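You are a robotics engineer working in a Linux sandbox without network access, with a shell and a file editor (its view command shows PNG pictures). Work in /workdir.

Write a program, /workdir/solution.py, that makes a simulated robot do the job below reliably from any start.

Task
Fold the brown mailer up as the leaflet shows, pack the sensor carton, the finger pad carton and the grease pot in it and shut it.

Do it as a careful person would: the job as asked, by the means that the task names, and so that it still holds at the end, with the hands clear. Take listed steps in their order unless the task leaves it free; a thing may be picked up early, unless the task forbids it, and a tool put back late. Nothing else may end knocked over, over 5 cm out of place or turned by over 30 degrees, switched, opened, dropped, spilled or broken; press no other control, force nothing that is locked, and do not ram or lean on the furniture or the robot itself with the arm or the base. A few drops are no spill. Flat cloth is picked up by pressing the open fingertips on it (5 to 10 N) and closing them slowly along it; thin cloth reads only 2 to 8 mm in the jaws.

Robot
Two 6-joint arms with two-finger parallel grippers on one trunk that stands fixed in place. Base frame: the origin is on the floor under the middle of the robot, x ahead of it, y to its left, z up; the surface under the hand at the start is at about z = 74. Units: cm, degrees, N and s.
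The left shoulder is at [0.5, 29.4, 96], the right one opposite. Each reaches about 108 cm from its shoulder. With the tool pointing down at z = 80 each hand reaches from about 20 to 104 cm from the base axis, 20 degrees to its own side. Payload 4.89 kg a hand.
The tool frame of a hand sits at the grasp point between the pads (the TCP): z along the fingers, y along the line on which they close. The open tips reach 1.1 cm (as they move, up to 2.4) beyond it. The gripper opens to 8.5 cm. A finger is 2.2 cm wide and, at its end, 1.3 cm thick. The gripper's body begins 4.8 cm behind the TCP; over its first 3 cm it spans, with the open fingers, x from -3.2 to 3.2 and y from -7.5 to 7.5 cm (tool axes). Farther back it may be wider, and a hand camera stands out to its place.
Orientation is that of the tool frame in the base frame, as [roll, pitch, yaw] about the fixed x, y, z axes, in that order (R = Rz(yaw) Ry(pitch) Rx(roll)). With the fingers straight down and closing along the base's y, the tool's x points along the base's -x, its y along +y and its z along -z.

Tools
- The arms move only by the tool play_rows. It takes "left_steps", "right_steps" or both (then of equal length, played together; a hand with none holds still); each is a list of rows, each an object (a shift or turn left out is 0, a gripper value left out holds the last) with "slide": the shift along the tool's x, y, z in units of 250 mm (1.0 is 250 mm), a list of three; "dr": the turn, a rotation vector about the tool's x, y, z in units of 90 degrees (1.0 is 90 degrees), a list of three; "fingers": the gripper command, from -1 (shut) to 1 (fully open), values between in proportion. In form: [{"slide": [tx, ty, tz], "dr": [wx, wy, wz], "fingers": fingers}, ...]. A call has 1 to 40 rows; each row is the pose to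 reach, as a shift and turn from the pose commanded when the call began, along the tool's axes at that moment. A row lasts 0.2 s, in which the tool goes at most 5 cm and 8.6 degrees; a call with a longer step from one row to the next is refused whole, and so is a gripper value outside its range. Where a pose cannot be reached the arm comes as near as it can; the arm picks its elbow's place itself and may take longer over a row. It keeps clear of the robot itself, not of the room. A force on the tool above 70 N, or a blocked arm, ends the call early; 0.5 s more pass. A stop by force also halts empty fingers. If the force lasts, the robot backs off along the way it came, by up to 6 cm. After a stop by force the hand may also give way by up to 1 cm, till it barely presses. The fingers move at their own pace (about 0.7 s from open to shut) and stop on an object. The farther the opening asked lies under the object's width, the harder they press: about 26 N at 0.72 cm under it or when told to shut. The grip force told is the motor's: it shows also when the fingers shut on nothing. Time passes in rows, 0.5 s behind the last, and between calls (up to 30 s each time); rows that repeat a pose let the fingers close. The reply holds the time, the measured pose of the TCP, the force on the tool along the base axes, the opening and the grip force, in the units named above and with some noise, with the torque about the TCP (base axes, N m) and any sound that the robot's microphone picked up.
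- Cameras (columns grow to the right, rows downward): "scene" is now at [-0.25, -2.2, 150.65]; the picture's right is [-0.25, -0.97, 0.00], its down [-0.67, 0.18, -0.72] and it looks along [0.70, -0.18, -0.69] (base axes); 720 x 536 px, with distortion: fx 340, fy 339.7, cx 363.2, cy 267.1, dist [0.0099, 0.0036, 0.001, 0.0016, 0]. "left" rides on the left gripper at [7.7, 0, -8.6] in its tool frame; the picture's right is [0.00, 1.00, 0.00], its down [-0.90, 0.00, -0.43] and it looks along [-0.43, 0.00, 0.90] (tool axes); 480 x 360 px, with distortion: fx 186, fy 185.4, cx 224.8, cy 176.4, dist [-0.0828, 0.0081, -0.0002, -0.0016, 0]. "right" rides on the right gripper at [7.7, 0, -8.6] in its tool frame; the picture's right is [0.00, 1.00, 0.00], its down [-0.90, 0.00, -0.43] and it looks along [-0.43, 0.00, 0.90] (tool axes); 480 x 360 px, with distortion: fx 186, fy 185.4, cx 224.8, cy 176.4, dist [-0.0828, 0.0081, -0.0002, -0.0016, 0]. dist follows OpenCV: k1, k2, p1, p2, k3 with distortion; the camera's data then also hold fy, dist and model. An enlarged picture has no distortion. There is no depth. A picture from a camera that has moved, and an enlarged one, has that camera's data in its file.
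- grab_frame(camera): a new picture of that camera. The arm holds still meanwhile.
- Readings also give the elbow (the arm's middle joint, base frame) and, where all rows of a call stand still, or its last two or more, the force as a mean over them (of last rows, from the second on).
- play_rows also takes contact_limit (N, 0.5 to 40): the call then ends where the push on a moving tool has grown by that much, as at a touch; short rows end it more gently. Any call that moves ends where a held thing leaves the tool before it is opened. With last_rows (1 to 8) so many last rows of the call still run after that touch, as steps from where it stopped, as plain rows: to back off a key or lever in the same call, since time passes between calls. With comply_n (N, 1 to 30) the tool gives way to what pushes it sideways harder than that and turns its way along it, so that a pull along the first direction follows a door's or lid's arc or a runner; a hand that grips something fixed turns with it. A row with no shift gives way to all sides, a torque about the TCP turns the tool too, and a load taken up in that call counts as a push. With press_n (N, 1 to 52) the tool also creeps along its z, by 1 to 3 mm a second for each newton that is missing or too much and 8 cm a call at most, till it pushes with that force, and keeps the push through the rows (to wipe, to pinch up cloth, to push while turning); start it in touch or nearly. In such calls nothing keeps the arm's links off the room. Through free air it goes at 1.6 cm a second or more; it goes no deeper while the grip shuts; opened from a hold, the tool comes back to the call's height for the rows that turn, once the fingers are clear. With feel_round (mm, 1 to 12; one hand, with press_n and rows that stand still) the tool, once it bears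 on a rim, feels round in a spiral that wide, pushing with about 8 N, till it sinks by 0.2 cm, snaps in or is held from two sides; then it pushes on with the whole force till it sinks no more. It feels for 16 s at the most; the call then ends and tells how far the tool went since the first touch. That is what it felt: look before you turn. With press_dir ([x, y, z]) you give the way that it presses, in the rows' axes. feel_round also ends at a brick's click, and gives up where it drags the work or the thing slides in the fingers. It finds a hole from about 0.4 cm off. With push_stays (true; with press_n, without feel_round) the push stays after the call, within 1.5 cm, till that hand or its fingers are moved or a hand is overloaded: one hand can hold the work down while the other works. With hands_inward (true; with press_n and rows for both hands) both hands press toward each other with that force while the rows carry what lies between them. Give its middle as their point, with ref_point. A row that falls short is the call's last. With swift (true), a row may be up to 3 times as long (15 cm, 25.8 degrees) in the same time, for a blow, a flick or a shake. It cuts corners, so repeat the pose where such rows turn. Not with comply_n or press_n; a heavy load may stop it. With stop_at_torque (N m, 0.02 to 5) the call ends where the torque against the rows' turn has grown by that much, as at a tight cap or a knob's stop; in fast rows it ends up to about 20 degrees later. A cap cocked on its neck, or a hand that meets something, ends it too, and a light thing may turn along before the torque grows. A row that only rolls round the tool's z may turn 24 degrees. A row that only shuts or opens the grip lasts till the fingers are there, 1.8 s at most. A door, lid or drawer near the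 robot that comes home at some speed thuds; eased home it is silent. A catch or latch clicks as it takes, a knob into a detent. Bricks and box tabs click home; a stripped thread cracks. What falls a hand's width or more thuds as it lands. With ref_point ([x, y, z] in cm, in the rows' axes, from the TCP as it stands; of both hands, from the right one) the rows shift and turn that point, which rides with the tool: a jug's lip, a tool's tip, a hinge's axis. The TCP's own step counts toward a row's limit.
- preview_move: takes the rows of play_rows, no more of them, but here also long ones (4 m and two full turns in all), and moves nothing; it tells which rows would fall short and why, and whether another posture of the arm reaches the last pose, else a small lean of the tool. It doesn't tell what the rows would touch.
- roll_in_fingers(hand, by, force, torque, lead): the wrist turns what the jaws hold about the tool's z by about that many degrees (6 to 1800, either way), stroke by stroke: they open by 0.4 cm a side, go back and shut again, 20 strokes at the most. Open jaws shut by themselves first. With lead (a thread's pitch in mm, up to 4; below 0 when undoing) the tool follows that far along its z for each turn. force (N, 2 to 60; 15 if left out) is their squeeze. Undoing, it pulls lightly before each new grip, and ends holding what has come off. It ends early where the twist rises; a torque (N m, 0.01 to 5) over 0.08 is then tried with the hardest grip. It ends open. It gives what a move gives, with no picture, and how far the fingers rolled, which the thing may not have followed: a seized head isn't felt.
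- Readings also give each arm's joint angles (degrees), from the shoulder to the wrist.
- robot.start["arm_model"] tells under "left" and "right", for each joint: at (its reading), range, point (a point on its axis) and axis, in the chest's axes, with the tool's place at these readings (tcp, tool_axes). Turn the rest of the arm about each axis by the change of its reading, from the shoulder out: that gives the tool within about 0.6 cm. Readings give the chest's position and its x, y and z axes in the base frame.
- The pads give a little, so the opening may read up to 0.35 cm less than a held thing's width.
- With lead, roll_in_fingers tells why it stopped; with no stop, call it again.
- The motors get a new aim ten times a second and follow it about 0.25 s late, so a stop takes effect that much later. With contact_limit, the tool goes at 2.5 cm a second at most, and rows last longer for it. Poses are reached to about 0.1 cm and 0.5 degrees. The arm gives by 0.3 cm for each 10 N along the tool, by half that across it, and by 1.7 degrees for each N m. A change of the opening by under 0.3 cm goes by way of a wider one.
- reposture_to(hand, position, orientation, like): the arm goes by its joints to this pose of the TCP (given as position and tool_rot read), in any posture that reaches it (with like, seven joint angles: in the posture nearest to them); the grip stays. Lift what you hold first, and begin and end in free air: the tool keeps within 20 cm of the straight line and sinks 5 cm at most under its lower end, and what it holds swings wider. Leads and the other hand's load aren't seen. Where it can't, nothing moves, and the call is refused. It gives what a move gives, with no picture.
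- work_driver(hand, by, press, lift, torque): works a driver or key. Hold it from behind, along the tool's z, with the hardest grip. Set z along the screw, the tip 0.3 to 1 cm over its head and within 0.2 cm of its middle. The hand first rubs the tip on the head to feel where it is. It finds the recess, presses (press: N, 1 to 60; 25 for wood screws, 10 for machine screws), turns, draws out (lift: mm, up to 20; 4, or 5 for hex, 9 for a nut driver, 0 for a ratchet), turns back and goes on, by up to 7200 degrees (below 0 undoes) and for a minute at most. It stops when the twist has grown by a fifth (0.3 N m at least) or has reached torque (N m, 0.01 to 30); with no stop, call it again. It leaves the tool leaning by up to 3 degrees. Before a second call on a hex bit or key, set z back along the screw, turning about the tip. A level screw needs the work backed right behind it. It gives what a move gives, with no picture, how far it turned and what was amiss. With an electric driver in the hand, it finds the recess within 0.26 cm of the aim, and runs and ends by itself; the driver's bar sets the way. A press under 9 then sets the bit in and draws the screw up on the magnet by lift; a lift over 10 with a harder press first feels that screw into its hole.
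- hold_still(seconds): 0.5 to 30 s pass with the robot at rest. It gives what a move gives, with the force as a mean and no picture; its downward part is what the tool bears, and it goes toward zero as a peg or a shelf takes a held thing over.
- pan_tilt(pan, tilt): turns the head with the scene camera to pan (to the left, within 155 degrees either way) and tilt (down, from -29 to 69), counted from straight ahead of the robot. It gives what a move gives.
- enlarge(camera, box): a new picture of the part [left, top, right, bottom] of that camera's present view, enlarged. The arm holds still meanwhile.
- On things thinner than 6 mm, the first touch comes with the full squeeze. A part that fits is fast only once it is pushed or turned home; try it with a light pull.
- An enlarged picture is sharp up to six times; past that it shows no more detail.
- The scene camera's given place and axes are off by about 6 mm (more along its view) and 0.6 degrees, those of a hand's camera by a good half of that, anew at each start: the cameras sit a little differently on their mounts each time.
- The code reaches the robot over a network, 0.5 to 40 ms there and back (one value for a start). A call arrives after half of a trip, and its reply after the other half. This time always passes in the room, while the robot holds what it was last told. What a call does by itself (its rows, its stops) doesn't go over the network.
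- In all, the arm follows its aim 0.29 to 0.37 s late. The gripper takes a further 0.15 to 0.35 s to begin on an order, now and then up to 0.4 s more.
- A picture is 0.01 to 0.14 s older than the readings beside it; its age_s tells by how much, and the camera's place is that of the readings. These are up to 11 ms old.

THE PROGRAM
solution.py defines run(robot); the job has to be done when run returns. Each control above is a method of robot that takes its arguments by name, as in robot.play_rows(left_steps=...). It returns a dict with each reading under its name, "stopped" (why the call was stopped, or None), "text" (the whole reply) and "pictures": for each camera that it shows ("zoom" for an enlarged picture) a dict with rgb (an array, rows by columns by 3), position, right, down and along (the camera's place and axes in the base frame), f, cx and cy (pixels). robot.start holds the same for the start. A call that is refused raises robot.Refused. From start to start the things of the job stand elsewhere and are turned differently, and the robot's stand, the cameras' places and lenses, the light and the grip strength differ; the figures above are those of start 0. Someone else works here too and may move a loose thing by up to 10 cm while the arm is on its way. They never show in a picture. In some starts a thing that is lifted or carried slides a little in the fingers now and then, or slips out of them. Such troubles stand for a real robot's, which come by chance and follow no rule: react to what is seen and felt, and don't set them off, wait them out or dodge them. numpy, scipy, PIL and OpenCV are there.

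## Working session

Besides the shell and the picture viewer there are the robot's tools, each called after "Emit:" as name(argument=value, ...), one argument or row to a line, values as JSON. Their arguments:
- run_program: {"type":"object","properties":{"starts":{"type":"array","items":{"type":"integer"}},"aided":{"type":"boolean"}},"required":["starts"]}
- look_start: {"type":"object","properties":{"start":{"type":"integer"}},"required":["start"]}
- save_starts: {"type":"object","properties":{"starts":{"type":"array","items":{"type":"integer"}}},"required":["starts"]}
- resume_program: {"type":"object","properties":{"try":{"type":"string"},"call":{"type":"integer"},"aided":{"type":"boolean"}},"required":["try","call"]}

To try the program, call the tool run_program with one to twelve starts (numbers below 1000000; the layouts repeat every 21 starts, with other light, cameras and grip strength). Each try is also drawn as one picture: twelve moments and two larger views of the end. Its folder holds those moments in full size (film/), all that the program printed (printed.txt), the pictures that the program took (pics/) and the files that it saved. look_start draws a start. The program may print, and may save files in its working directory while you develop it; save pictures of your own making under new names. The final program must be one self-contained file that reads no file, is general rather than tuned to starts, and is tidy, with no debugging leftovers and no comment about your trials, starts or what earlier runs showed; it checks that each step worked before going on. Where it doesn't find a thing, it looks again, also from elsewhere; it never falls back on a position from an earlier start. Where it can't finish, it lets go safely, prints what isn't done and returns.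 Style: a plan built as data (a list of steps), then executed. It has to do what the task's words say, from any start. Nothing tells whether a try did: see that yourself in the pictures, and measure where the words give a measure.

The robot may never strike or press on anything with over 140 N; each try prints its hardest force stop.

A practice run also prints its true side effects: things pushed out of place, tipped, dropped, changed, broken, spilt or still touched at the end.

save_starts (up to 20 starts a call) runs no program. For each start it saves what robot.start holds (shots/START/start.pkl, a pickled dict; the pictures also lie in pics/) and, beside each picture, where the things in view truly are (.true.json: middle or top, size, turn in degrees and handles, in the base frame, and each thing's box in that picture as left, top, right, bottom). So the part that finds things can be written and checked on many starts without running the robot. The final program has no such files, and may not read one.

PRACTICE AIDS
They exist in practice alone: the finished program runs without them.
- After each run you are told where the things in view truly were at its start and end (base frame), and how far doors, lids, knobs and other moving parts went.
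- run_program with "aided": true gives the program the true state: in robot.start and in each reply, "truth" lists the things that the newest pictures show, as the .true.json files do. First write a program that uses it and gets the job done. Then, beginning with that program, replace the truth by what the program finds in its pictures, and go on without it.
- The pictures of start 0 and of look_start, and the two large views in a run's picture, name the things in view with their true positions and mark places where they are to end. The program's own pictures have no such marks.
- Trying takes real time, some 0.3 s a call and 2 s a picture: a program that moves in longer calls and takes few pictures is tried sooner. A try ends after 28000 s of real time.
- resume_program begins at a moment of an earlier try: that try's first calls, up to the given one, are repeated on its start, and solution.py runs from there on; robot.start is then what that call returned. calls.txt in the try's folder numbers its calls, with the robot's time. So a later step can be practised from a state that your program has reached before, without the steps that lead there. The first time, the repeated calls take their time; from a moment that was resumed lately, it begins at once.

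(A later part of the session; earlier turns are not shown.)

```bash
cd /workdir; sed -n 400,800p src/f_job.py
```

```text
        """Skims a finger over the table toward a flat flap's edge; gives how far out of place that is, or None.

        beyond gives the hand's pose for a distance beyond the edge and a height.
        """
        self.move(side, [beyond(.9, .5)], 1.5, hold=2)
        self.rig.sync(side)
        height = .03
        for distance in (.7, .45, *np.arange(-.25, -1.3, -.2)):
            self.move(side, [beyond(distance, height)], .3, hold=2)
            force = self.force(side)
            clearance = self.rig.pose(side).p[2] - self.frame.place(beyond(0, 0)).p[2]
            feel.append(f'{clearance:.2f}/{force[2]:.0f}')  #D
            if distance < 0 and force @ level > 3:
                return distance + force @ level / 30
            height = max(-.25, height + (force[2] / 40 if force[2] > 1.5 else .02 - clearance))
        return None

    def crease_flap(self, side, hinge, out, length, camera=FRONT):
        """Bends a flat flap by friction on its edge, so that it stays ajar; gives its crease's place as felt."""
        hinge, level = np.array([*hinge, 0.]), spoke(out, 0)

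        def finger(point):
            return pushing(point, level, attitude(camera))

        def beyond(distance, height):
            return finger(hinge + level * (length + distance) + UP * height)

        edge = self.feel_edge(side, level, beyond)
        note('   feel', *feel); feel.clear()  #D
        if edge is None:
            return hinge
        pivot, radius = hinge + level * edge, length - .4
        for _ in range(TRIES):
            self.move(side, [finger(pivot + level * radius - UP * .03)], hold=2)
            note(f'   bite {self.force(side) @ level:.1f}')  #D
            radius -= max(0., 9 - self.force(side) @ level) / 30
            arc = [finger(pivot + spoke(out, angle) * radius - UP * .03)
                   for angle in (0, 0, 1.5, 3.5, 6, 9, 13, 18, 24, 30, 36, 42)]
            self.move(side, arc, hold=2)
            show(self, f'42 {edge:.2f} {self.force(side) @ spoke(out, 42):.1f}')  #D
            bent = self.force(side) @ spoke(out, 42) > 2
            self.move(side, [arc[-1].shifted(level * 1.2 - UP * .8), beyond(edge + .7, 1.), beyond(edge + .5, .03)], 1.,
                      hold=1)
            if bent:
                break
            radius -= .1
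        return pivot

    def lift_flap(self, side, pivot, out, length, finger, drift=(0, 0)):
        """Gets under a flap that is ajar and lifts it to 50 degrees.

        finger gives the hand's pose for a point of contact. The result gives the pose for any angle of the flap.
        """
        def under(angle):
            centre = pivot + np.array([*drift, 0]) * np.clip((angle - 70) / 50, 0, 1)
            point = centre + spoke(out, angle) * (length - np.interp(angle, [30, 50], [.25, 0]) - (angle > 90))
            sink = np.interp(angle, [45, 90], [.7, 1]) if angle <= 90 else np.interp(angle, [90, 180], [0, .15])
            return finger(np.append(point[:2], max(.12, point[2] - sink)))

        self.move(side, [under(0).shifted(spoke(out, 0) * .8)], 1.5, hold=1)
        self.move(side, [under(angle) for angle in (0, 8, 13, 18, 24, 30, 36, 43, 50)], .7, hold=3)
        show(self, '50')  #D
        return under

    def take_lid(self, side, u, grip):
        """Pinches the tuck flap, stands the lid upright by it, and slides the fingers down to a grip on the lid."""
        wall = self.folds.get('back wall', 0.)
        lid = wall + self.folds.get('lid', 0.)
        lean = 90 - lid - self.folds['tuck flap']

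        def on_flap(part, opening=0., short=1.4):
            angles = wall + (86 - wall) * part, lid + (92 - lid) * part + 12 * sin(180 * part)
            return over_ridge(side, u, *angles, -short, lean * (1 - part), opening)

        above = on_flap(0, 7., 6.5)
        self.travel({side: above}, above.tip[2] + 1)
        self.move(side, [on_flap(0, 7.)], 1.5, hold=1)
        self.pinch(side, [on_flap(0, opening) for opening in (5, 3, 1.5, 0)])
        self.move(side, [on_flap(part) for part in np.linspace(0, 1, 11)], 1.8, hold=1)
        self.move(side, [on_flap(1, .9)], hold=2)
        self.move(side, [grip._replace(opening=.9)], .8, 5., hold=1)
        self.pinch(side, [grip])

    def raise_back_wall(self):
        """Lifts the lid by its tuck flap, then folds the back wall far over, since its crease springs back."""
        side = self.near

        def finger(point):
            return pushing(point, (0, 1, 0), attitude(FRONT))

        def lid(wall, angle, opening=0.):
            return over_ridge(side, 1., wall, angle, 1.5, 90. - angle, opening)

        flat = self.folds.get('back wall', 0.) < 15
        self.travel({side: finger(np.array([side, 26., 2.])) if flat else aside(side)}, 12)
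        self.hold_down(-side, standing(-side * 4.5, -3, attitude(FRONT, 35, [-side * .7, -1])), 9, preload=(0, -4, 0))
        if flat:
            under = self.lift_flap(side, self.crease_flap(side, (side, 20.25), (0, 1), 4.85), (0, 1), 4.85, finger)
            self.move(side, [under(angle) for angle in [*range(58, 135, 8), 135]], .8, hold=3)
            self.move(side, [under(110), under(85), under(60)], 1.8)
            self.folds.update({'back wall': 0., 'lid': 0., 'tuck flap': 90.})
        self.take_lid(side, 1., lid(90, 90))
        over = ((95, 85), (105, 80), (120, 78), (135, 80), (148, 84), (157, 87), (165, 89))
        self.move(side, [lid(*angles) for angles in over], .8, hold=2)
        self.rig.wait(8)
        show(self, 'over')  #D
        self.move(side, [lid(*angles) for angles in ((150, 85), (130, 77), (112, 70), (98, 64))], 1.2)
        self.move(side, [lid(98, 64, 4.)], hold=3)
        self.move(side, [lid(98, 64, 4.).backed(8)], 1.5)
        self.folds.update(LID_STANDING)
        self.let_go()
        self.travel({side: aside(side)}, 22)
        self.stand_back()

    def raise_front_wall(self):
        side = self.near

        def finger(point):
            return pushing(point, (0, -1, 0), attitude(FRONT))

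        self.travel({side: finger(np.array([side * 7.6, -8, 5.]))}, 9)
        self.hold_down(-side, standing(-side * 3.5, 2.7, attitude(FRONT, 33, [-side, -.15])), 9, preload=(0, 4, 0))
        pivot = self.crease_flap(side, (side * 2.6, -5.1), FRONT, 5.2)
        under = self.lift_flap(side, pivot, FRONT, 5.2, finger, (side * 4, 0))
        self.move(side, [under(angle) for angle in [*range(58, 157, 8), 157]], .8, hold=3)
        self.rig.wait(7)
        show(self, 'over')  #D
        self.move(side, [under(angle) for angle in (150, 130, 110, 90, 70)] + [under(70).raised(8)], 1.5)
        self.folds.update({'left front ear': -32, 'right front ear': -32})
        self.stand_back()

    def fold_ears(self, side):
        """Bends both ears at one end far inward, so that they spring back to square."""
        self.hold_down(-side, flap_holder(-side), 8)
        for end in (1, -1):
            sweep, back = ear_sweep(side, end), behind_ear(side, end, 125)
            self.travel({side: sweep[0]}, 8)
            self.move(side, sweep[1:], 1.2, hold=2)
            self.rig.wait(4)
            show(self, 'ear over')  #D
            self.move(side, [behind_ear(side, end, 145), back, back.raised(7.5)], 1.2, hold=2)
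        self.stand_back()

    def crease_side_wall(self, side):
        """Raises a side wall by its inner half and breaks the two creases of its top."""
        rig, out = self.rig, (side, 0)

        def finger(point):
            return outer_pad(side, point, 5, 5.)

        def on_inner(outer, inner, along=5.6, opening=0., up=.35):
            point = np.array([side * 9.08, -.5, CARD / 2]) + along * spoke(out, outer) + up * spoke(out, inner)
            return outer_pad(side, point, 90 - inner, opening)

        self.hold_down(-side, floor_holder(-side), 8, preload=(side * 4, 0, 0))
        self.travel({side: beyond_tab(side)}, 9)
        pivot = self.crease_flap(side, (side * 14.52, 0), out, 5.53, out)
        self.travel({side: finger(np.array([side * 20.8, -2.5, 2.]))}, 5)
        self.lift_flap(side, pivot - (0, 2.5, 0), out, 5.33, finger)
        self.move(side, [on_inner(0, 58, 5.7, 5, 3.6), on_inner(0, 66, 5.7, 4, 2.8)], .8, hold=1)
        self.pinch(side, [on_inner(0, 66, 5.6, 3, 1.8)] + [on_inner(0, 66, 5.5, opening, 1.2) for opening in (2, 1, 0)],
                   .8, 4)
        up = ((15, 72), (30, 82), (45, 90), (60, 96), (75, 101), (86, 104))
        self.move(side, [on_inner(*angles) for angles in up], .8, hold=2)
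        rig.wait(5)
        show(self, 'up')  #D
        self.pinch(side, [on_inner(outer, 106) for outer in (72, 58, 44)], .8, 1)
        touched = None
        for along in np.arange(5.4, 2.7, -.2):
            self.move(side, [on_inner(44, 106, along)], .5, hold=2)
            push, at = self.force(side) @ spoke(out, 44), self.frame.local(rig.pose(side).p) @ spoke(out, 44)
            if touched is None and push > 4:
                touched = at
            feel.append(f'{(touched or at) - at:.2f}/{push:.0f}')  #D
            if push > 40 or touched is not None and touched - at > np.interp(push, [18, 28], [.55, .75]):
                break
        note('   push', *feel); feel.clear()  #D
        if touched is None:
            raise Trouble('the side wall gave no resistance')
        rig.wait(4)
        show(self, f'compressed {along:.1f}')  #D
        self.move(side, [on_inner(47, 106, 5.2), on_inner(47, 106, 5.2, 3)], .5, hold=3)
        self.move(side, [on_inner(47, 106, 5.2, 3, 7)], 2., hold=1)
        self.folds.update({f'{NAMES[side]} {name}': angle
                           for name, angle in (('outer wall', 45), ('wall top', 58), ('inner wall', -8))})
        rig.clicked = False
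        show(self, 'off')  #D

    def roll_side_wall(self, side):
        """Rolls a creased side wall over the ears between the fingers and works its tab into the floor's slot.

        The tab rides on the floor till it drops in, so the fingers rise as they shut and then draw the wall down.
        """
        rig = self.rig
        self.travel({side: astride_wall(side, 3.4, 45, 4.5, 9)}, 11)
        self.move(side, [astride_wall(side, 3.4, 45, 4.5)], .8, hold=2)
        show(self, 'V')  #D
        for stage in ((3.2, 30, 4.3), (3., 15, 4.), (2.2, 0, 3.6), (1.2, 0, 3.2), (1., 0, 2.2)):
            self.move(side, [astride_wall(side, *stage)], .6, 5., hold=1)
        show(self, 'astride')  #D
        closing = [astride_wall(side, 1.3, 0, 1.6), astride_wall(side, 1.6, 0, 1.1), round_wall(side, 1.9, .7),
                   round_wall(side, 2.2, 0.)]
        self.move(side, closing, .15, hold=3)
        show(self, f'shut o{rig.pose(side).opening:.2f}')  #D
        if not rig.clicked:
            self.move(side, [round_wall(side, 1.2, 0.)], .15, hold=2)
            show(self, f'down o{rig.pose(side).opening:.2f}')  #D
        self.move(side, [round_wall(side, 2., 3.)], .3, hold=3)
        self.move(side, [round_wall(side, 7., 3.)], 2.)
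        show(self, 'open')  #D
        if not rig.clicked:
            self.move(side, [tip_at([side * 8.2, 0, 6.4], attitude(FRONT))], hold=4)
            self.move(side, [tip_at([side * 8.2, 0, 4.75], attitude(FRONT))], .2, hold=3)
            show(self, 'top')  #D

    def has_sprung(self, side):
        """Whether the last view of the mailer shows a side wall as it stands when its tab is free."""
        sprung = {f'{NAMES[side]} {name}': angle for name, angle in SIDE_WALL_SPRUNG.items()}
        return crease_evidence(self.view, self.frame, {**self.folds, **sprung}, *next(iter(sprung.items()))) > 2.5

    def lock_side_wall(self, side):
        """Rolls a side wall in till its tab is heard to click."""
        rig = self.rig
        rig.clicked = rig.clicked and not self.has_sprung(side)
        for _ in range(TRIES):
            if not rig.clicked:
                self.hold_down(-side, floor_holder(-side), 8, 22.)
                self.roll_side_wall(side)
        if not rig.clicked:
            raise Trouble("the side wall's tab did not click home")
        self.folds.update({f'{NAMES[side]} wall top': 90, f'{NAMES[side]} inner wall': 90})
        self.stand_back()

    def check_side_walls(self):
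        for side in filter(self.has_sprung, NAMES):
            self.lock_side_wall(side)
            self.expect({f'{NAMES[side]} outer wall': 90})

    # Packing

    def pack(self, item, u, end=None):
        self.put_in(item, u)
        if end:
            self.push_aside(item, end)

    def put_in(self, item, u):
        """Puts an item on the mailer's floor at u."""
        for _ in range(3 * TRIES):
            place = self.place_of(item)
            show(self, f'at {np.round(place[:2], 1)}')  #D
            if math.dist(place[:2], (u, .4)) < 1.5:
                return
            side = self.pick(item, upright=True)
            if side is None and is_inside(self.place_of(item)):
                return
            if side is None:
                self.park(item, distance_to(footprint(self.frame, self.folds)) < 4)
                continue
            start = self.rig.aims[side]
            rise, round_end = start.p[2] - self.frame.z + CARD + .05, math.copysign(22, self.place_of(item)[0])
            end, before, corner = (self.frame.place(Pose(np.array([*spot, rise]), attitude(FRONT), 0.))
                                   for spot in ((u, .4), (u, -11), (round_end, -9)))
            way = [start.shifted(UP * 6.6), None] if is_inside(self.place_of(item)) else (
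                self.clear_way(side, start, before, 6.6, [corner]))
            if way is None:
                raise Trouble(f'there is no way to carry the {item.name}')
            self.carry(side, item, way[:-1] + [end.shifted(UP * 6.6), end])
        raise Trouble(f'the {item.name} does not stay in the mailer')

    def push_aside(self, item, end):
        """Pushes a packed carton toward an end of the mailer, short of where the lid's wing comes down."""
        side = min(NAMES, key=lambda each: np.linalg.norm(self.rig.aims[each].p - self.frame.origin))

        def finger(u, v, z):
            return tip_at([end * u, v, z], attitude(FRONT))

        for _ in range(TRIES + 1):
            self.see_inside(item, side, finger(2, 1, 13)._replace(opening=8.5))
            (u, v, _), askew = self.place_of(item), self.table.items[item].yaw - self.frame.yaw
            half = (item.width * abs(cos(askew)) + item.length * abs(sin(askew))) / 2
            show(self, f'aside {u:.1f} {v:.1f} {half:.1f}')  #D
            if end * u + half > 6.7:
                return
            entry, v = end * u - half - 2.1, np.clip(v, -1.5, 1.5)
            self.move(side, [finger(entry, v, 9)], hold=4)
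            self.move(side, [finger(entry, v, 3.2)], 2.5, hold=1)
            if not self.rig.move(side, [self.frame.place(finger(entry, v, 1.15))], .5, contact_limit=4.):
                self.move(side, [finger(7.5 - 2 * half - 1.3, v, 1.15)], .5, hold=2)
                self.move(side, [finger(7.5 - 2 * half - 1.9, v, 1.4)], .5)
        raise Trouble(f'the {item.name} does not slide aside')

    def see_inside(self, item, side, lookout):
        """Makes sure, with the camera of a hand at a pose over the mailer, that an item lies in it."""
        for _ in range(TRIES):
            if np.linalg.norm(self.rig.aims[side].p - self.frame.point(lookout.p)) > .5:
                self.travel({side: lookout}, 13)
            there = self.locate(item, side)
            if not is_inside(self.place_of(item)):
                break
            if there:
                return
            self.go_home(-side)
        raise Trouble(f'the {item.name} is not seen in the mailer')

    def check_packing(self):
        self.stand_back(14)
        for item in ITEMS:
            self.see_inside(item, self.near, tip_at([0, 1, 14], attitude(FRONT), 8.5))
        self.stand_back(14)

    # Shutting

    def hold_rim(self):
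        self.hold_down(-self.near, rim_holder(-self.near), 9, 22.)

    def hand_over(self, side):
        """This hand takes the upright lid from the other one."""
        ready = on_lid(side, 3.)
        self.move(side, [ready.backed(8).shifted([side * 6, 0, 0]), ready.backed(7.5), ready], 2., hold=1)
        self.pinch(side, [on_lid(side)], hold=4)
        self.move(-side, [on_lid(-side, 3.)], hold=3)
        self.move(-side, [on_lid(-side, 3.).backed(7.5), on_lid(-side).backed(8).shifted([-side * 10, 0, 0])], 2.)

    def bend_wing(self, side):
        first, last = behind_wing(side, 0), behind_wing(side, 75)
        self.rig.move(side, [self.rig.aims[side].raised(self.frame.z + 10)], 3.)
        self.move(side, [first.shifted([side * du, dv, dz]) for du, dv, dz in ((5, -3, 2), (3.5, 1, 0), (0, 1, 0))], 3.,
                  hold=1)
        self.move(side, [behind_wing(side, angle) for angle in [*range(0, 136, 15), 147]], .8, hold=1)
        self.rig.wait(8)
        show(self, 'wing over')  #D
        self.move(side, [behind_wing(side, angle) for angle in (135, 115, 95)] + [last, last.shifted([side * 6, -2, 2])],
                  1.5, hold=1)

    def fold_lid_flaps(self):
        """Holds the lid upright with one hand while the other bends a wing, then bends the tuck flap."""
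        side = self.near
        self.find_mailer(['lid', 'tuck flap'])
        self.hold_rim()
        self.take_lid(side, 3., on_lid(side))
        self.let_go()
        for each in (-side, side):
            self.bend_wing(each)
            self.hand_over(each)
        self.folds.update({'lid': 0, 'tuck flap': 0, 'left lid wing': 88, 'right lid wing': 88})
        self.hold_rim()
        self.move(side, [on_lid(side, .9)], hold=2)
        self.move(side, [on_tuck(side, 90, 0, .9)], .8, 5., hold=1)
        self.pinch(side, [on_tuck(side, 90, 0)])
        self.move(side, [on_tuck(side, 90 - 5 * k, 12 * k) for k in range(1, 11)], 1.5, hold=1)
        self.rig.wait(6)
        show(self, 'tuck over')  #D
        self.move(side, [on_tuck(side, 40 + 6 * k, 120 - 10 * k) for k in range(1, 6)], 1.5, hold=1)
        self.move(side, [on_tuck(side, 70, 70, 4.)], hold=3)
        self.move(side, [on_tuck(side, 70, 70, 4.).backed(6.2)], 1.5, hold=1)
        self.travel({side: aside(side)}, 22)

    def shut_lid(self):
        """Swings the lid down, squeezes the tuck flap so that it passes inside the front wall, and presses it home."""
        side, start = self.near, min(self.folds['back wall'] + self.folds['lid'], 140)

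        def behind(lid, opening=8.4):
            return behind_lid(side, lid, np.interp(lid, [60, 110], [1.2, 3.]),
                              np.interp(lid, [110, 125, 143], [-5, -12, -20]), opening)

        def ease(poses, speed, spin, hold):
            self.move(side, poses, speed, spin, hold)
            show(self, 'shutting')  #D
            if np.linalg.norm(self.force(side)) > 12:
                raise Trouble('the lid has caught on something')

        self.hold_rim()
        self.travel({side: behind(start).shifted(spoke((0, 1), start - 90) * 1.5)}, 22)
        ease([behind(lid) for lid in np.linspace(start, max(start, 125), 9)], 1.5, 8., 1)
        ease([behind(143)], 1., 8., 1)
        ease([behind(143, opening) for opening in (7.5, 6.5, 5.7, 5.2)], 1., 8., 3)
        for lid, tuck, down in ((143, 64, 3.2), (143, 80, 2.9), (143, 98, 2.6), (144, 116, 2.3), (152, 116, 2.2),
                                (160, 114, 1.9)):
            ease([across_corner(side, lid, tuck, 3., down)], .4, 4., 2)
        ease([behind_lid(side, 163, 3., 20, 4.5)], .4, 4., 2)
        for lid, lean in ((168, 5), (175, -8), (180, -10)):
            ease([behind_lid(side, lid, 2.5, lean, 4.5)], .5, 5., 2)
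        self.rig.wait(8)
        self.rig.let_go(side)
        self.folds['tuck flap'] = 90
        self.stand_back(12)

    def square_front(self):
        """Pushes the front wall upright again, which the tuck flap has bent outward on its way in."""
        side = self.near
        self.hold_rim()
        ready, home_in = (pushing(np.array([side * 3, v, 3.8]), (0, -1, 0), attitude(FRONT)) for v in (-7., -5.))
        self.travel({side: ready}, 9)
        show(self, 'ready')  #D
        self.rig.move(side, [self.frame.place(home_in)], .15, hold=8)
        show(self, 'squared')  #D
        self.rig.wait(3)
        self.move(side, [ready], .5, hold=1)
        show(self, 'off')  #D
        self.stand_back(12)
```

```bash
cd /workdir; cat src/d_rig.py src/g_run.py src/x_debug.py; cat sec
```

```text
# ------------------------------------------------------------------------------------------------------------ moving

def stepped(start, poses, speed=4.5, spin=8.):
    """The rows from a start through the poses, with at most speed cm and spin degrees from one to the next."""
    rows = []
    for pose in poses:
        count = max(np.linalg.norm(pose.p - start.p) / speed, np.linalg.norm(rotation_between(start.R, pose.R)) / spin)
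        count = max(1, math.ceil(count - 1e-6))
        rows += [start.toward(pose, (k + 1) / count) for k in range(count)]
        start = pose
    return rows


def within_reach(side, pose, room=1.):
    """A pose drawn in toward the arm's base, or pushed out from it, as far as the arm demands."""
    inward = unit((arm_base(side) - pose.p) * (1, 1, 0))
    for _ in range(3):
        arm = posture(side, pose)
        pose = pose.shifted(inward * 1.1 * (max(0., 1. - arm.spare) - max(0., room - arm.room)))
    return pose


def lifted(side, pose, height):
    return within_reach(side, pose.raised(height))


def crossing(side, start, goal):
    """The waypoints from one pose to another that keep the wrist off the body and its roll inside its range."""
    middle = start.toward(goal, .5)
    unwound = middle._replace(R=attitude(arm_base(side) - middle.p))
    ways = [[goal]] + [[within_reach(side, via, 6.), goal] for via in (middle, unwound)]
    return next((way for way in ways if reachable(side, stepped(start, way), 0.)), ways[-1])


class Rig:
    """The robot's two arms and its cameras, in the base frame."""

    def __init__(self, robot):
        self.robot, self.reading = robot, robot.start
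        self.aims = {side: self.pose(side) for side in NAMES}
        self.lenses = dict(robot.start['pictures'])
        self.lens_poses = dict(self.aims)
        self.mounts = {camera: np.zeros(6) for camera in self.lenses}
        self.clicked = False

    def pose(self, side):
        name = NAMES[side]
        R = Rotation.from_euler('xyz', self.reading[f'{name}_tool_rot'], degrees=True).as_matrix()
        return Pose(np.array(self.reading[f'{name}_position'], float), R, min(self.reading[f'{name}_opening'], 8.5))

    def force(self, side):
        return np.array(self.reading[f'{NAMES[side]}_wrist_force'], float)

    def call(self, tool, **arguments):
        try:
            reply = getattr(self.robot, tool)(**arguments)
        except self.robot.Refused as refusal:
            raise Trouble(f'{tool} was refused: {refusal}') from refusal
        if 'left_position' in reply:
            self.reading = reply
        self.clicked |= 'click' in reply['text']
        noted(self, tool, reply)  #D
        return reply

    def sync(self, side):
        """Takes the hand's measured pose as the one that the next rows start from."""
        self.aims[side] = self.pose(side)._replace(opening=self.aims[side].opening)

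    def is_safe(self, paths):
        """Whether the arms can follow the paths without meeting each other."""
        poses = dict(self.aims)
        for k in range(max(map(len, paths.values()))):
            poses.update({side: path[k] for side, path in paths.items() if k < len(path)})
            if gap(*(arm_balls(side, pose) for side, pose in poses.items())) < -.8:
                return False
        return all(reachable(side, path, 0.) for side, path in paths.items())

    def row(self, side, pose, with_fingers):
        aim = self.aims[side]
        row = {'slide': ((pose.p - aim.p) @ aim.R / 25).tolist(), 'dr': (rotation_between(aim.R, pose.R) / 90).tolist()}
        return dict(row, fingers=float(np.clip(pose.opening / 4.25 - 1, -1, 1))) if with_fingers else row

    def play(self, paths, carrying=False, **options):
        """Plays each hand's rows; gives the reason if they were stopped.

        What slides between the fingers stops a call as a lost load does, so the rows go on unless a load is gone.
        """
        if not self.is_safe(paths):
            unsafe(self, paths)  #D
            raise Trouble('the arms cannot take that way')
        resumed = 0
        while any(paths.values()):
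            length = min(max(map(len, paths.values())), 40)
            batch = {side: (path + [(path or [self.aims[side]])[-1]] * length)[:length] for side, path in paths.items()}
            steps = {f'{NAMES[side]}_steps': [self.row(side, pose, not options) for pose in rows]
                     for side, rows in batch.items()}
            reply = self.call('play_rows', **steps, **options)
            stopped = reply['stopped'] or ('a pose was out of reach' if 'out of reach' in reply['text'] else None)
            for side, rows in batch.items():
                self.aims[side] = rows[-1]
                if stopped or 'press_n' in options:
                    self.sync(side)
            slid = re.search(r'row (\d+).*left the tool', stopped or '')
            if stopped and (not slid or resumed > 5 or carrying and not all(map(self.has_load, paths))):
                return stopped
            paths = {side: path[int(slid[1]) - 1 if slid else length:] for side, path in paths.items()}
            if slid:
                paths = {side: stepped(self.aims[side], path[:1], 1.5) + path[1:] for side, path in paths.items()}
                resumed += 1
        return None

    def move(self, side, poses, speed=4.5, spin=8., hold=0, **options):
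        rows = stepped(self.aims[side], poses, speed, spin)
        return self.play({side: rows + rows[-1:] * hold}, **options)

    def route(self, side, goal, height):
        """The three legs of a way that goes up to a height, across, and down to a goal."""
        start = self.aims[side]
        up, over = lifted(side, start, height), lifted(side, goal, height)
        return stepped(start, [up]), stepped(up, crossing(side, up, over)), stepped(over, [goal], 3.5) + [goal] * 2

    def travel(self, goals, height):
        """Takes hands through free air to their goals: together if they can, else in turn."""
        legs = {side: self.route(side, goal, height) for side, goal in goals.items()}
        lengths = np.max([list(map(len, route)) for route in legs.values()], 0)
        paths = {side: [row for leg, length in zip(route, lengths) for row in leg + leg[-1:] * (length - len(leg))]
                 for side, route in legs.items()}
        if len(goals) > 1 and not self.is_safe(paths):
            for side in sorted(goals, key=lambda each: not self.is_safe({each: paths[each]})):
                self.travel({side: goals[side]}, height)
        elif stopped := self.play(paths):
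            raise Trouble(stopped)
        for side in goals:
            self.sync(side)

    def wait(self, seconds):
        self.call('hold_still', seconds=seconds)

    def touch(self, side, depth=3., force=3.):
        """Lowers a hand till it touches something."""
        if not self.move(side, [self.aims[side].shifted(-UP * depth)], .15, contact_limit=force):
            raise Trouble('there was nothing under the fingers')

    def pressing(self, side, force):
        """The options of a call in which a hand presses straight down."""
        return {'press_n': force, 'press_dir': (-UP @ self.aims[side].R).tolist()}

    def is_pressing(self, side):
        return self.force(side)[2] > 8

    def is_gripping(self, side):
        return self.reading[f'{NAMES[side]}_finger_force'] > 3 and self.pose(side).opening > .1

    def has_load(self, side):
        return self.pose(side).opening > 2.5

    def press(self, side, force, preload):
        """Leaves a hand that touches the card pressing on it, with no sideways push but the preload."""
        options = dict(self.pressing(side, force), push_stays=True)
        inward = unit((arm_base(side) - self.aims[side].p) * (1, 1, 0))
        self.move(side, [self.aims[side].shifted(inward * .2 * (not self.is_pressing(side)))], .06, hold=4, **options)
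        sideways = (self.force(side) - preload) * (1, 1, 0)
        if np.linalg.norm(sideways) > 3:
            self.move(side, [self.aims[side].shifted(sideways / 40)], .06, hold=2, **options)
        if self.force(side)[2] < force / 2:
            raise Trouble('the hand does not hold the mailer down')

    def let_go(self, side):
        """Lifts a hand that presses on something."""
        self.move(side, [self.aims[side].shifted(UP * 3.6)], .6, hold=2)
        self.sync(side)

    def view(self, camera, picture):
        balls = np.vstack([arm_balls(side, self.pose(side)) for side in NAMES])
        seen(self, camera, picture, balls)  #D
        return View(camera, picture, self.mounts[camera], balls)

    def grab(self, camera):
        self.lenses[camera] = self.call('grab_frame', camera=camera)['pictures'][camera]
        self.lens_poses.update({side: self.pose(side) for side, name in NAMES.items() if name == camera})
        return self.view(camera, self.lenses[camera])

    def face(self, point):
        """Turns the head toward a point and takes a picture."""
        offset = np.subtract(point[:3], self.lenses['scene']['position'])
        self.call('pan_tilt', pan=heading(offset), tilt=min(heading((math.hypot(*offset[:2]), -offset[2])), 69.))
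        return self.grab('scene')

    def zoom(self, camera, points):
        """An enlarged picture of the part of a camera's view that holds the points."""
        lens = self.lenses[camera]
        for side, name in NAMES.items():
            if name == camera:
                then, now = self.lens_poses[side], self.pose(side)
                points = then.p + (points - now.p) @ now.R @ then.R.T
        pixels = View(camera, lens, self.mounts[camera], np.zeros((0, 4))).project(points)
        whole = np.array(lens['rgb'].shape[1::-1])
        half = whole / 2 * np.clip((np.ptp(pixels, axis=0) / whole).max(), 1 / 6, 1)
        centre = np.clip((pixels.min(0) + pixels.max(0)) / 2, half, whole - half)
        box = [int(edge) for edge in (*(centre - half), *(centre + half))]
        return self.view(camera, self.call('enlarge', camera=camera, box=box)['pictures']['zoom'])



# ---------------------------------------------------------------------------------------------------------- the plan

Step = namedtuple('Step', 'name action arguments creases', defaults=[(), {}])
PLAN = [
    Step('find the mailer and the items', Job.survey),
    Step('slide the blank to where both hands reach it', Job.arrange),
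    Step('bring the far items near', Job.bring_near),
    Step('check the cameras against the blank', Job.calibrate),
    Step('raise the back wall', Job.raise_back_wall, (), {'back wall': 88, 'lid': -38}),
    Step('raise the front wall', Job.raise_front_wall, (), {'front wall': 90}),
    Step('fold the right ears in', Job.fold_ears, (RIGHT,), {'right front ear': 90, 'right back ear': 90}),
    Step('fold the left ears in', Job.fold_ears, (LEFT,), {'left front ear': 90, 'left back ear': 90}),
    Step('raise and crease the left side wall', Job.crease_side_wall, (LEFT,)),
    Step('lock the left side wall', Job.lock_side_wall, (LEFT,), {'left outer wall': 90}),
    Step('raise and crease the right side wall', Job.crease_side_wall, (RIGHT,)),
    Step('lock the right side wall', Job.lock_side_wall, (RIGHT,), {'right outer wall': 90}),
    Step('see that both side walls hold', Job.check_side_walls),
    Step('pack the sensor carton at the right end', Job.pack, (SENSOR, 2.5, RIGHT)),
    Step('pack the finger pad carton at the left end', Job.pack, (FINGER_PADS, -2.7, LEFT)),
    Step('pack the grease pot between them', Job.pack, (POT, -.2)),
    Step('see that all is packed', Job.check_packing),
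    Step("fold the lid's wings and tuck flap", Job.fold_lid_flaps, (),
         {'lid': -22, 'tuck flap': 64, 'left lid wing': 88, 'right lid wing': 88}),
    Step('shut the lid', Job.shut_lid, (), {'lid': 90}),
    Step('square the front wall', Job.square_front, (), {'lid': 90}),
]


def perform(job, step):
    """Does a step and checks its creases, with a fresh look and another go after trouble; gives whether it worked."""
    for job.attempt in range(TRIES + 1):
        try:
            if job.attempt:
                job.recover(step.creases)
            step.action(job, *step.arguments)
            if step.creases:
                job.expect(step.creases)
            return True
        except Trouble as trouble:
            failed(job, trouble)  #D
            print(f'Trying to {step.name}: {trouble}.')
    return False


def run(robot):
    robot.start.setdefault('pictures', {})  #D
    job = Job(robot)
    for index, step in enumerate(PLAN):
        if skip(job, index, step): continue  #D
        if not perform(job, step):
            print('Not done:', '; '.join(each.name for each in PLAN[index:]))
            break
    else:
        print('The mailer is folded, packed and shut.')
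    try:
        job.withdraw()
    except Trouble as trouble:
        print(f'The hands could not go all the way back: {trouble}.')
    ended(job)  #D


import pickle, traceback, time, os
LOG = open('log.txt', 'w')
feel = []; TRUTH = {}; SEEN = set(); NCALL = [0]; JOB = [None]; STEP = ['']
def note(*a):
    print(*[x if not isinstance(x, Frame) else f'({x.x:.1f} {x.y:.1f} {x.yaw:.1f})' for x in a], file=LOG, flush=True)
def take_truth(r):
    if r.get('truth') is not None and r.get('truth') != []:
        SEEN.clear()
        for t in r['truth']:
            n = t['name'].replace('brown mailer ', '')
            if n in TRUTH and 'now' not in t and 'inside' not in n and math.dist(t['centre'], TRUTH[n]['centre']) > 1.5 and JOB[0] and min(math.dist(r.get(h + '_position', (0, 0, 0)), t['centre']) for h in ('left', 'right')) > (16 if 'mailer' in n else 4) and 'left_position' in r:
                note(f'#{NCALL[0]} JUMP', n, TRUTH[n]['centre'], t['centre'], np.round(r['left_position']), np.round(r['right_position']))
            TRUTH[n] = t; SEEN.add(n)
def noted(rig, tool, r):
    NCALL[0] += 1; take_truth(r)
    if r.get('stopped') and 'changed by' not in r['stopped']: note(f'#{NCALL[0]}   stop:', r['stopped'][11:75])
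    extra = [l for l in r['text'].split('\n') if 'heard' in l or 'short' in l]
    if extra: note('   !!', ' | '.join(extra)[:160])
def true_frame():
    m = TRUTH.get('brown mailer')
    if not m: return None
    A = [[0, 0]]; B = [m['centre'][:2]]
    for k, uv in {'left outer wall': (-9.08, 0), 'right outer wall': (9.08, 0), 'front wall': (0, -5.1), 'back wall': (0, 5.1)}.items():
        if k in SEEN: A.append(uv); B.append(TRUTH[k]['pivot'][:2])
    A = np.array(A) @ [1, 1j]; B = np.array(B) @ [1, 1j]
    w = np.sum((B - B.mean()) * np.conj(A - A.mean())) + 70 * np.exp(1j * math.radians(m['yaw'])); w /= abs(w); c = B.mean() - w * A.mean()
    return Frame(c.real, c.imag, 74., math.degrees(np.angle(w)))
LAST = {}
def show(job, tag):
    rig = job.rig; out = [f"#{NCALL[0]} {rig.reading['t']:.0f}s {tag}"]; F = job.frame
    for s in NAMES:
        f = job.force(s)
        if np.linalg.norm(f - LAST.get(s, 0)) > 2.5: out.append(f"{NAMES[s][0]}F[{f[0]:.0f} {f[1]:.0f} {f[2]:.0f}]"); LAST[s] = f
    for s in NAMES:
        if rig.reading[NAMES[s] + '_finger_force'] > 3 and tag.startswith('pinch') and rig.pose(s).opening > .05: out.append(f"{NAMES[s][0]}o{rig.pose(s).opening:.2f}")
    for k, t in sorted(TRUTH.items()):
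        if 'now' in t and k in SEEN and abs(t['now'] - LAST.get(k, 0)) >= 2.5:
            LAST[k] = t['now']; out.append(''.join(w[0] for w in k.split()).upper() + f"={t['now']:.0f}")
    T = true_frame()
    if T:
        e = [*F.local(T.origin)[:2], wrap(T.yaw - F.yaw)]
        if tag.startswith(('found', 'calib', 'survey')) or np.abs((np.array(e) - LAST.get('e', 0)) / [1, 1, 5]).max() > .18:
            out.append(f'e[{e[0]:.2f} {e[1]:.2f} {e[2]:.1f}]'); LAST['e'] = np.array(e)
        for it in ITEMS:
            if it.name in SEEN:
                t = TRUTH[it.name]; q = T.local(t['centre'])
                if abs(q[0]) < 11 and abs(q[1]) < 8 and np.linalg.norm(q - LAST.get(it, 99)) > .3:
                    LAST[it] = q; out.append(f"{it.name[0]}({q[0]:.1f} {q[1]:.1f} {q[2]:.1f} {wrap(t['yaw'] - T.yaw, 180):.0f})")
    note(*out)
def sighted(job, item, camera, fit, frame):
    t = TRUTH.get(item.name); e = ''
    if t and frame: e = f"e[{frame.x - t['centre'][0]:.2f} {frame.y - t['centre'][1]:.2f} {0 if item.round else wrap(frame.yaw - t['yaw'], 180):.0f}]"
    note(f'#{NCALL[0]} sight {item.name[0]} {camera} {fit:.2f}', frame, e)
def seen(rig, camera, picture, balls):
    job = JOB[0]
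    pickle.dump(dict(camera=camera, picture={k: v for k, v in picture.items() if k != 'rgb'}, png=cv2.imencode('.png', np.asarray(picture['rgb']))[1], balls=balls, mount=rig.mounts[camera],
                     truth=dict(TRUTH), true=true_frame() and tuple(true_frame()), step=STEP[0], frame=job.frame and tuple(job.frame), folds=dict(job.folds)), open(f'view_{NCALL[0]:03d}_{camera}.pkl', 'wb'))
def unsafe(rig, paths):
    poses = dict(rig.aims); g = 99
    for k in range(max(map(len, paths.values()))):
        poses.update({side: path[k] for side, path in paths.items() if k < len(path)}); g = min(g, gap(*(arm_balls(s, p) for s, p in poses.items())))
    note('UNSAFE gap', round(g, 1), [(s, round(min(posture(s, p).spare for p in v), 1), round(max(abs(posture(s, p).roll) for p in v))) for s, v in paths.items()])
def failed(job, trouble):
    note('TROUBLE', trouble, [f'{f.name}:{f.lineno}' for f in traceback.extract_tb(trouble.__traceback__)][1:])
    if job.frame: show(job, 'failed')
def ended(job):
    if job.frame: show(job, 'end')
def skip(job, index, step):
    if JOB[0] is None:
        JOB[0] = job; take_truth(job.rig.robot.start)
        if RESUME:
            st = pickle.loads(RESUME); NCALL[0] = st['ncall']; LAST['from'] = st['index']
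            job.frame, job.goal, job.near, job.folds = Frame(*st['frame']), Frame(*st['goal']), st['near'], st['folds']
            job.table = Table(np.unpackbits(st['top'])[:GRID[..., 0].size].reshape(GRID.shape[:2]) > 0, {ITEMS[i]: Frame(*f) for i, f in st['items0']})
            job.table.items = {ITEMS[i]: Frame(*f) for i, f in st['items']}
            job.rig.mounts = st['mounts']; job.rig.lenses = {c: dict(l, rgb=np.zeros(l['rgb'], np.uint8)) for c, l in st['lenses'].items()}
            job.rig.lens_poses = {s: Pose(*p) for s, p in st['lens_poses'].items()}; job.rig.aims = {s: Pose(*p) for s, p in st['aims'].items()}
    if index < LAST.get('from', 0) or index > UNTIL: return True
    STEP[0] = step.name; note(f'== {index} {step.name} at call {NCALL[0]}')
    if job.table:
        LAST.setdefault('items0', [(ITEMS.index(i), tuple(f)) for i, f in job.table.items.items()])
        pickle.dump(dict(ncall=NCALL[0], index=index, frame=tuple(job.frame), goal=tuple(job.goal), near=job.near, folds=job.folds, top=np.packbits(job.table.bare), items0=LAST['items0'],
                         items=[(ITEMS.index(i), tuple(f)) for i, f in job.table.items.items()], mounts=job.rig.mounts, lenses={c: dict(l, rgb=np.shape(l['rgb'])) for c, l in job.rig.lenses.items()},
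                         lens_poses={s: tuple(p) for s, p in job.rig.lens_poses.items()}, aims={s: tuple(p) for s, p in job.rig.aims.items()}), open(f'state_{index}.pkl', 'wb'))
    return False
#!/bin/bash
# sec RUN from to
awk -v a="^== $2 " -v b="^== $3 " '$0~a{p=1} $0~b{p=0} p' /workdir/runs/$1/log.txt | grep -v '^==' | sed -E 's/^#([0-9]+) [0-9]+s /\1 /; s/  +/ /g' | cut -c1-${4:-110} | tr '\n' '|'; echo
```

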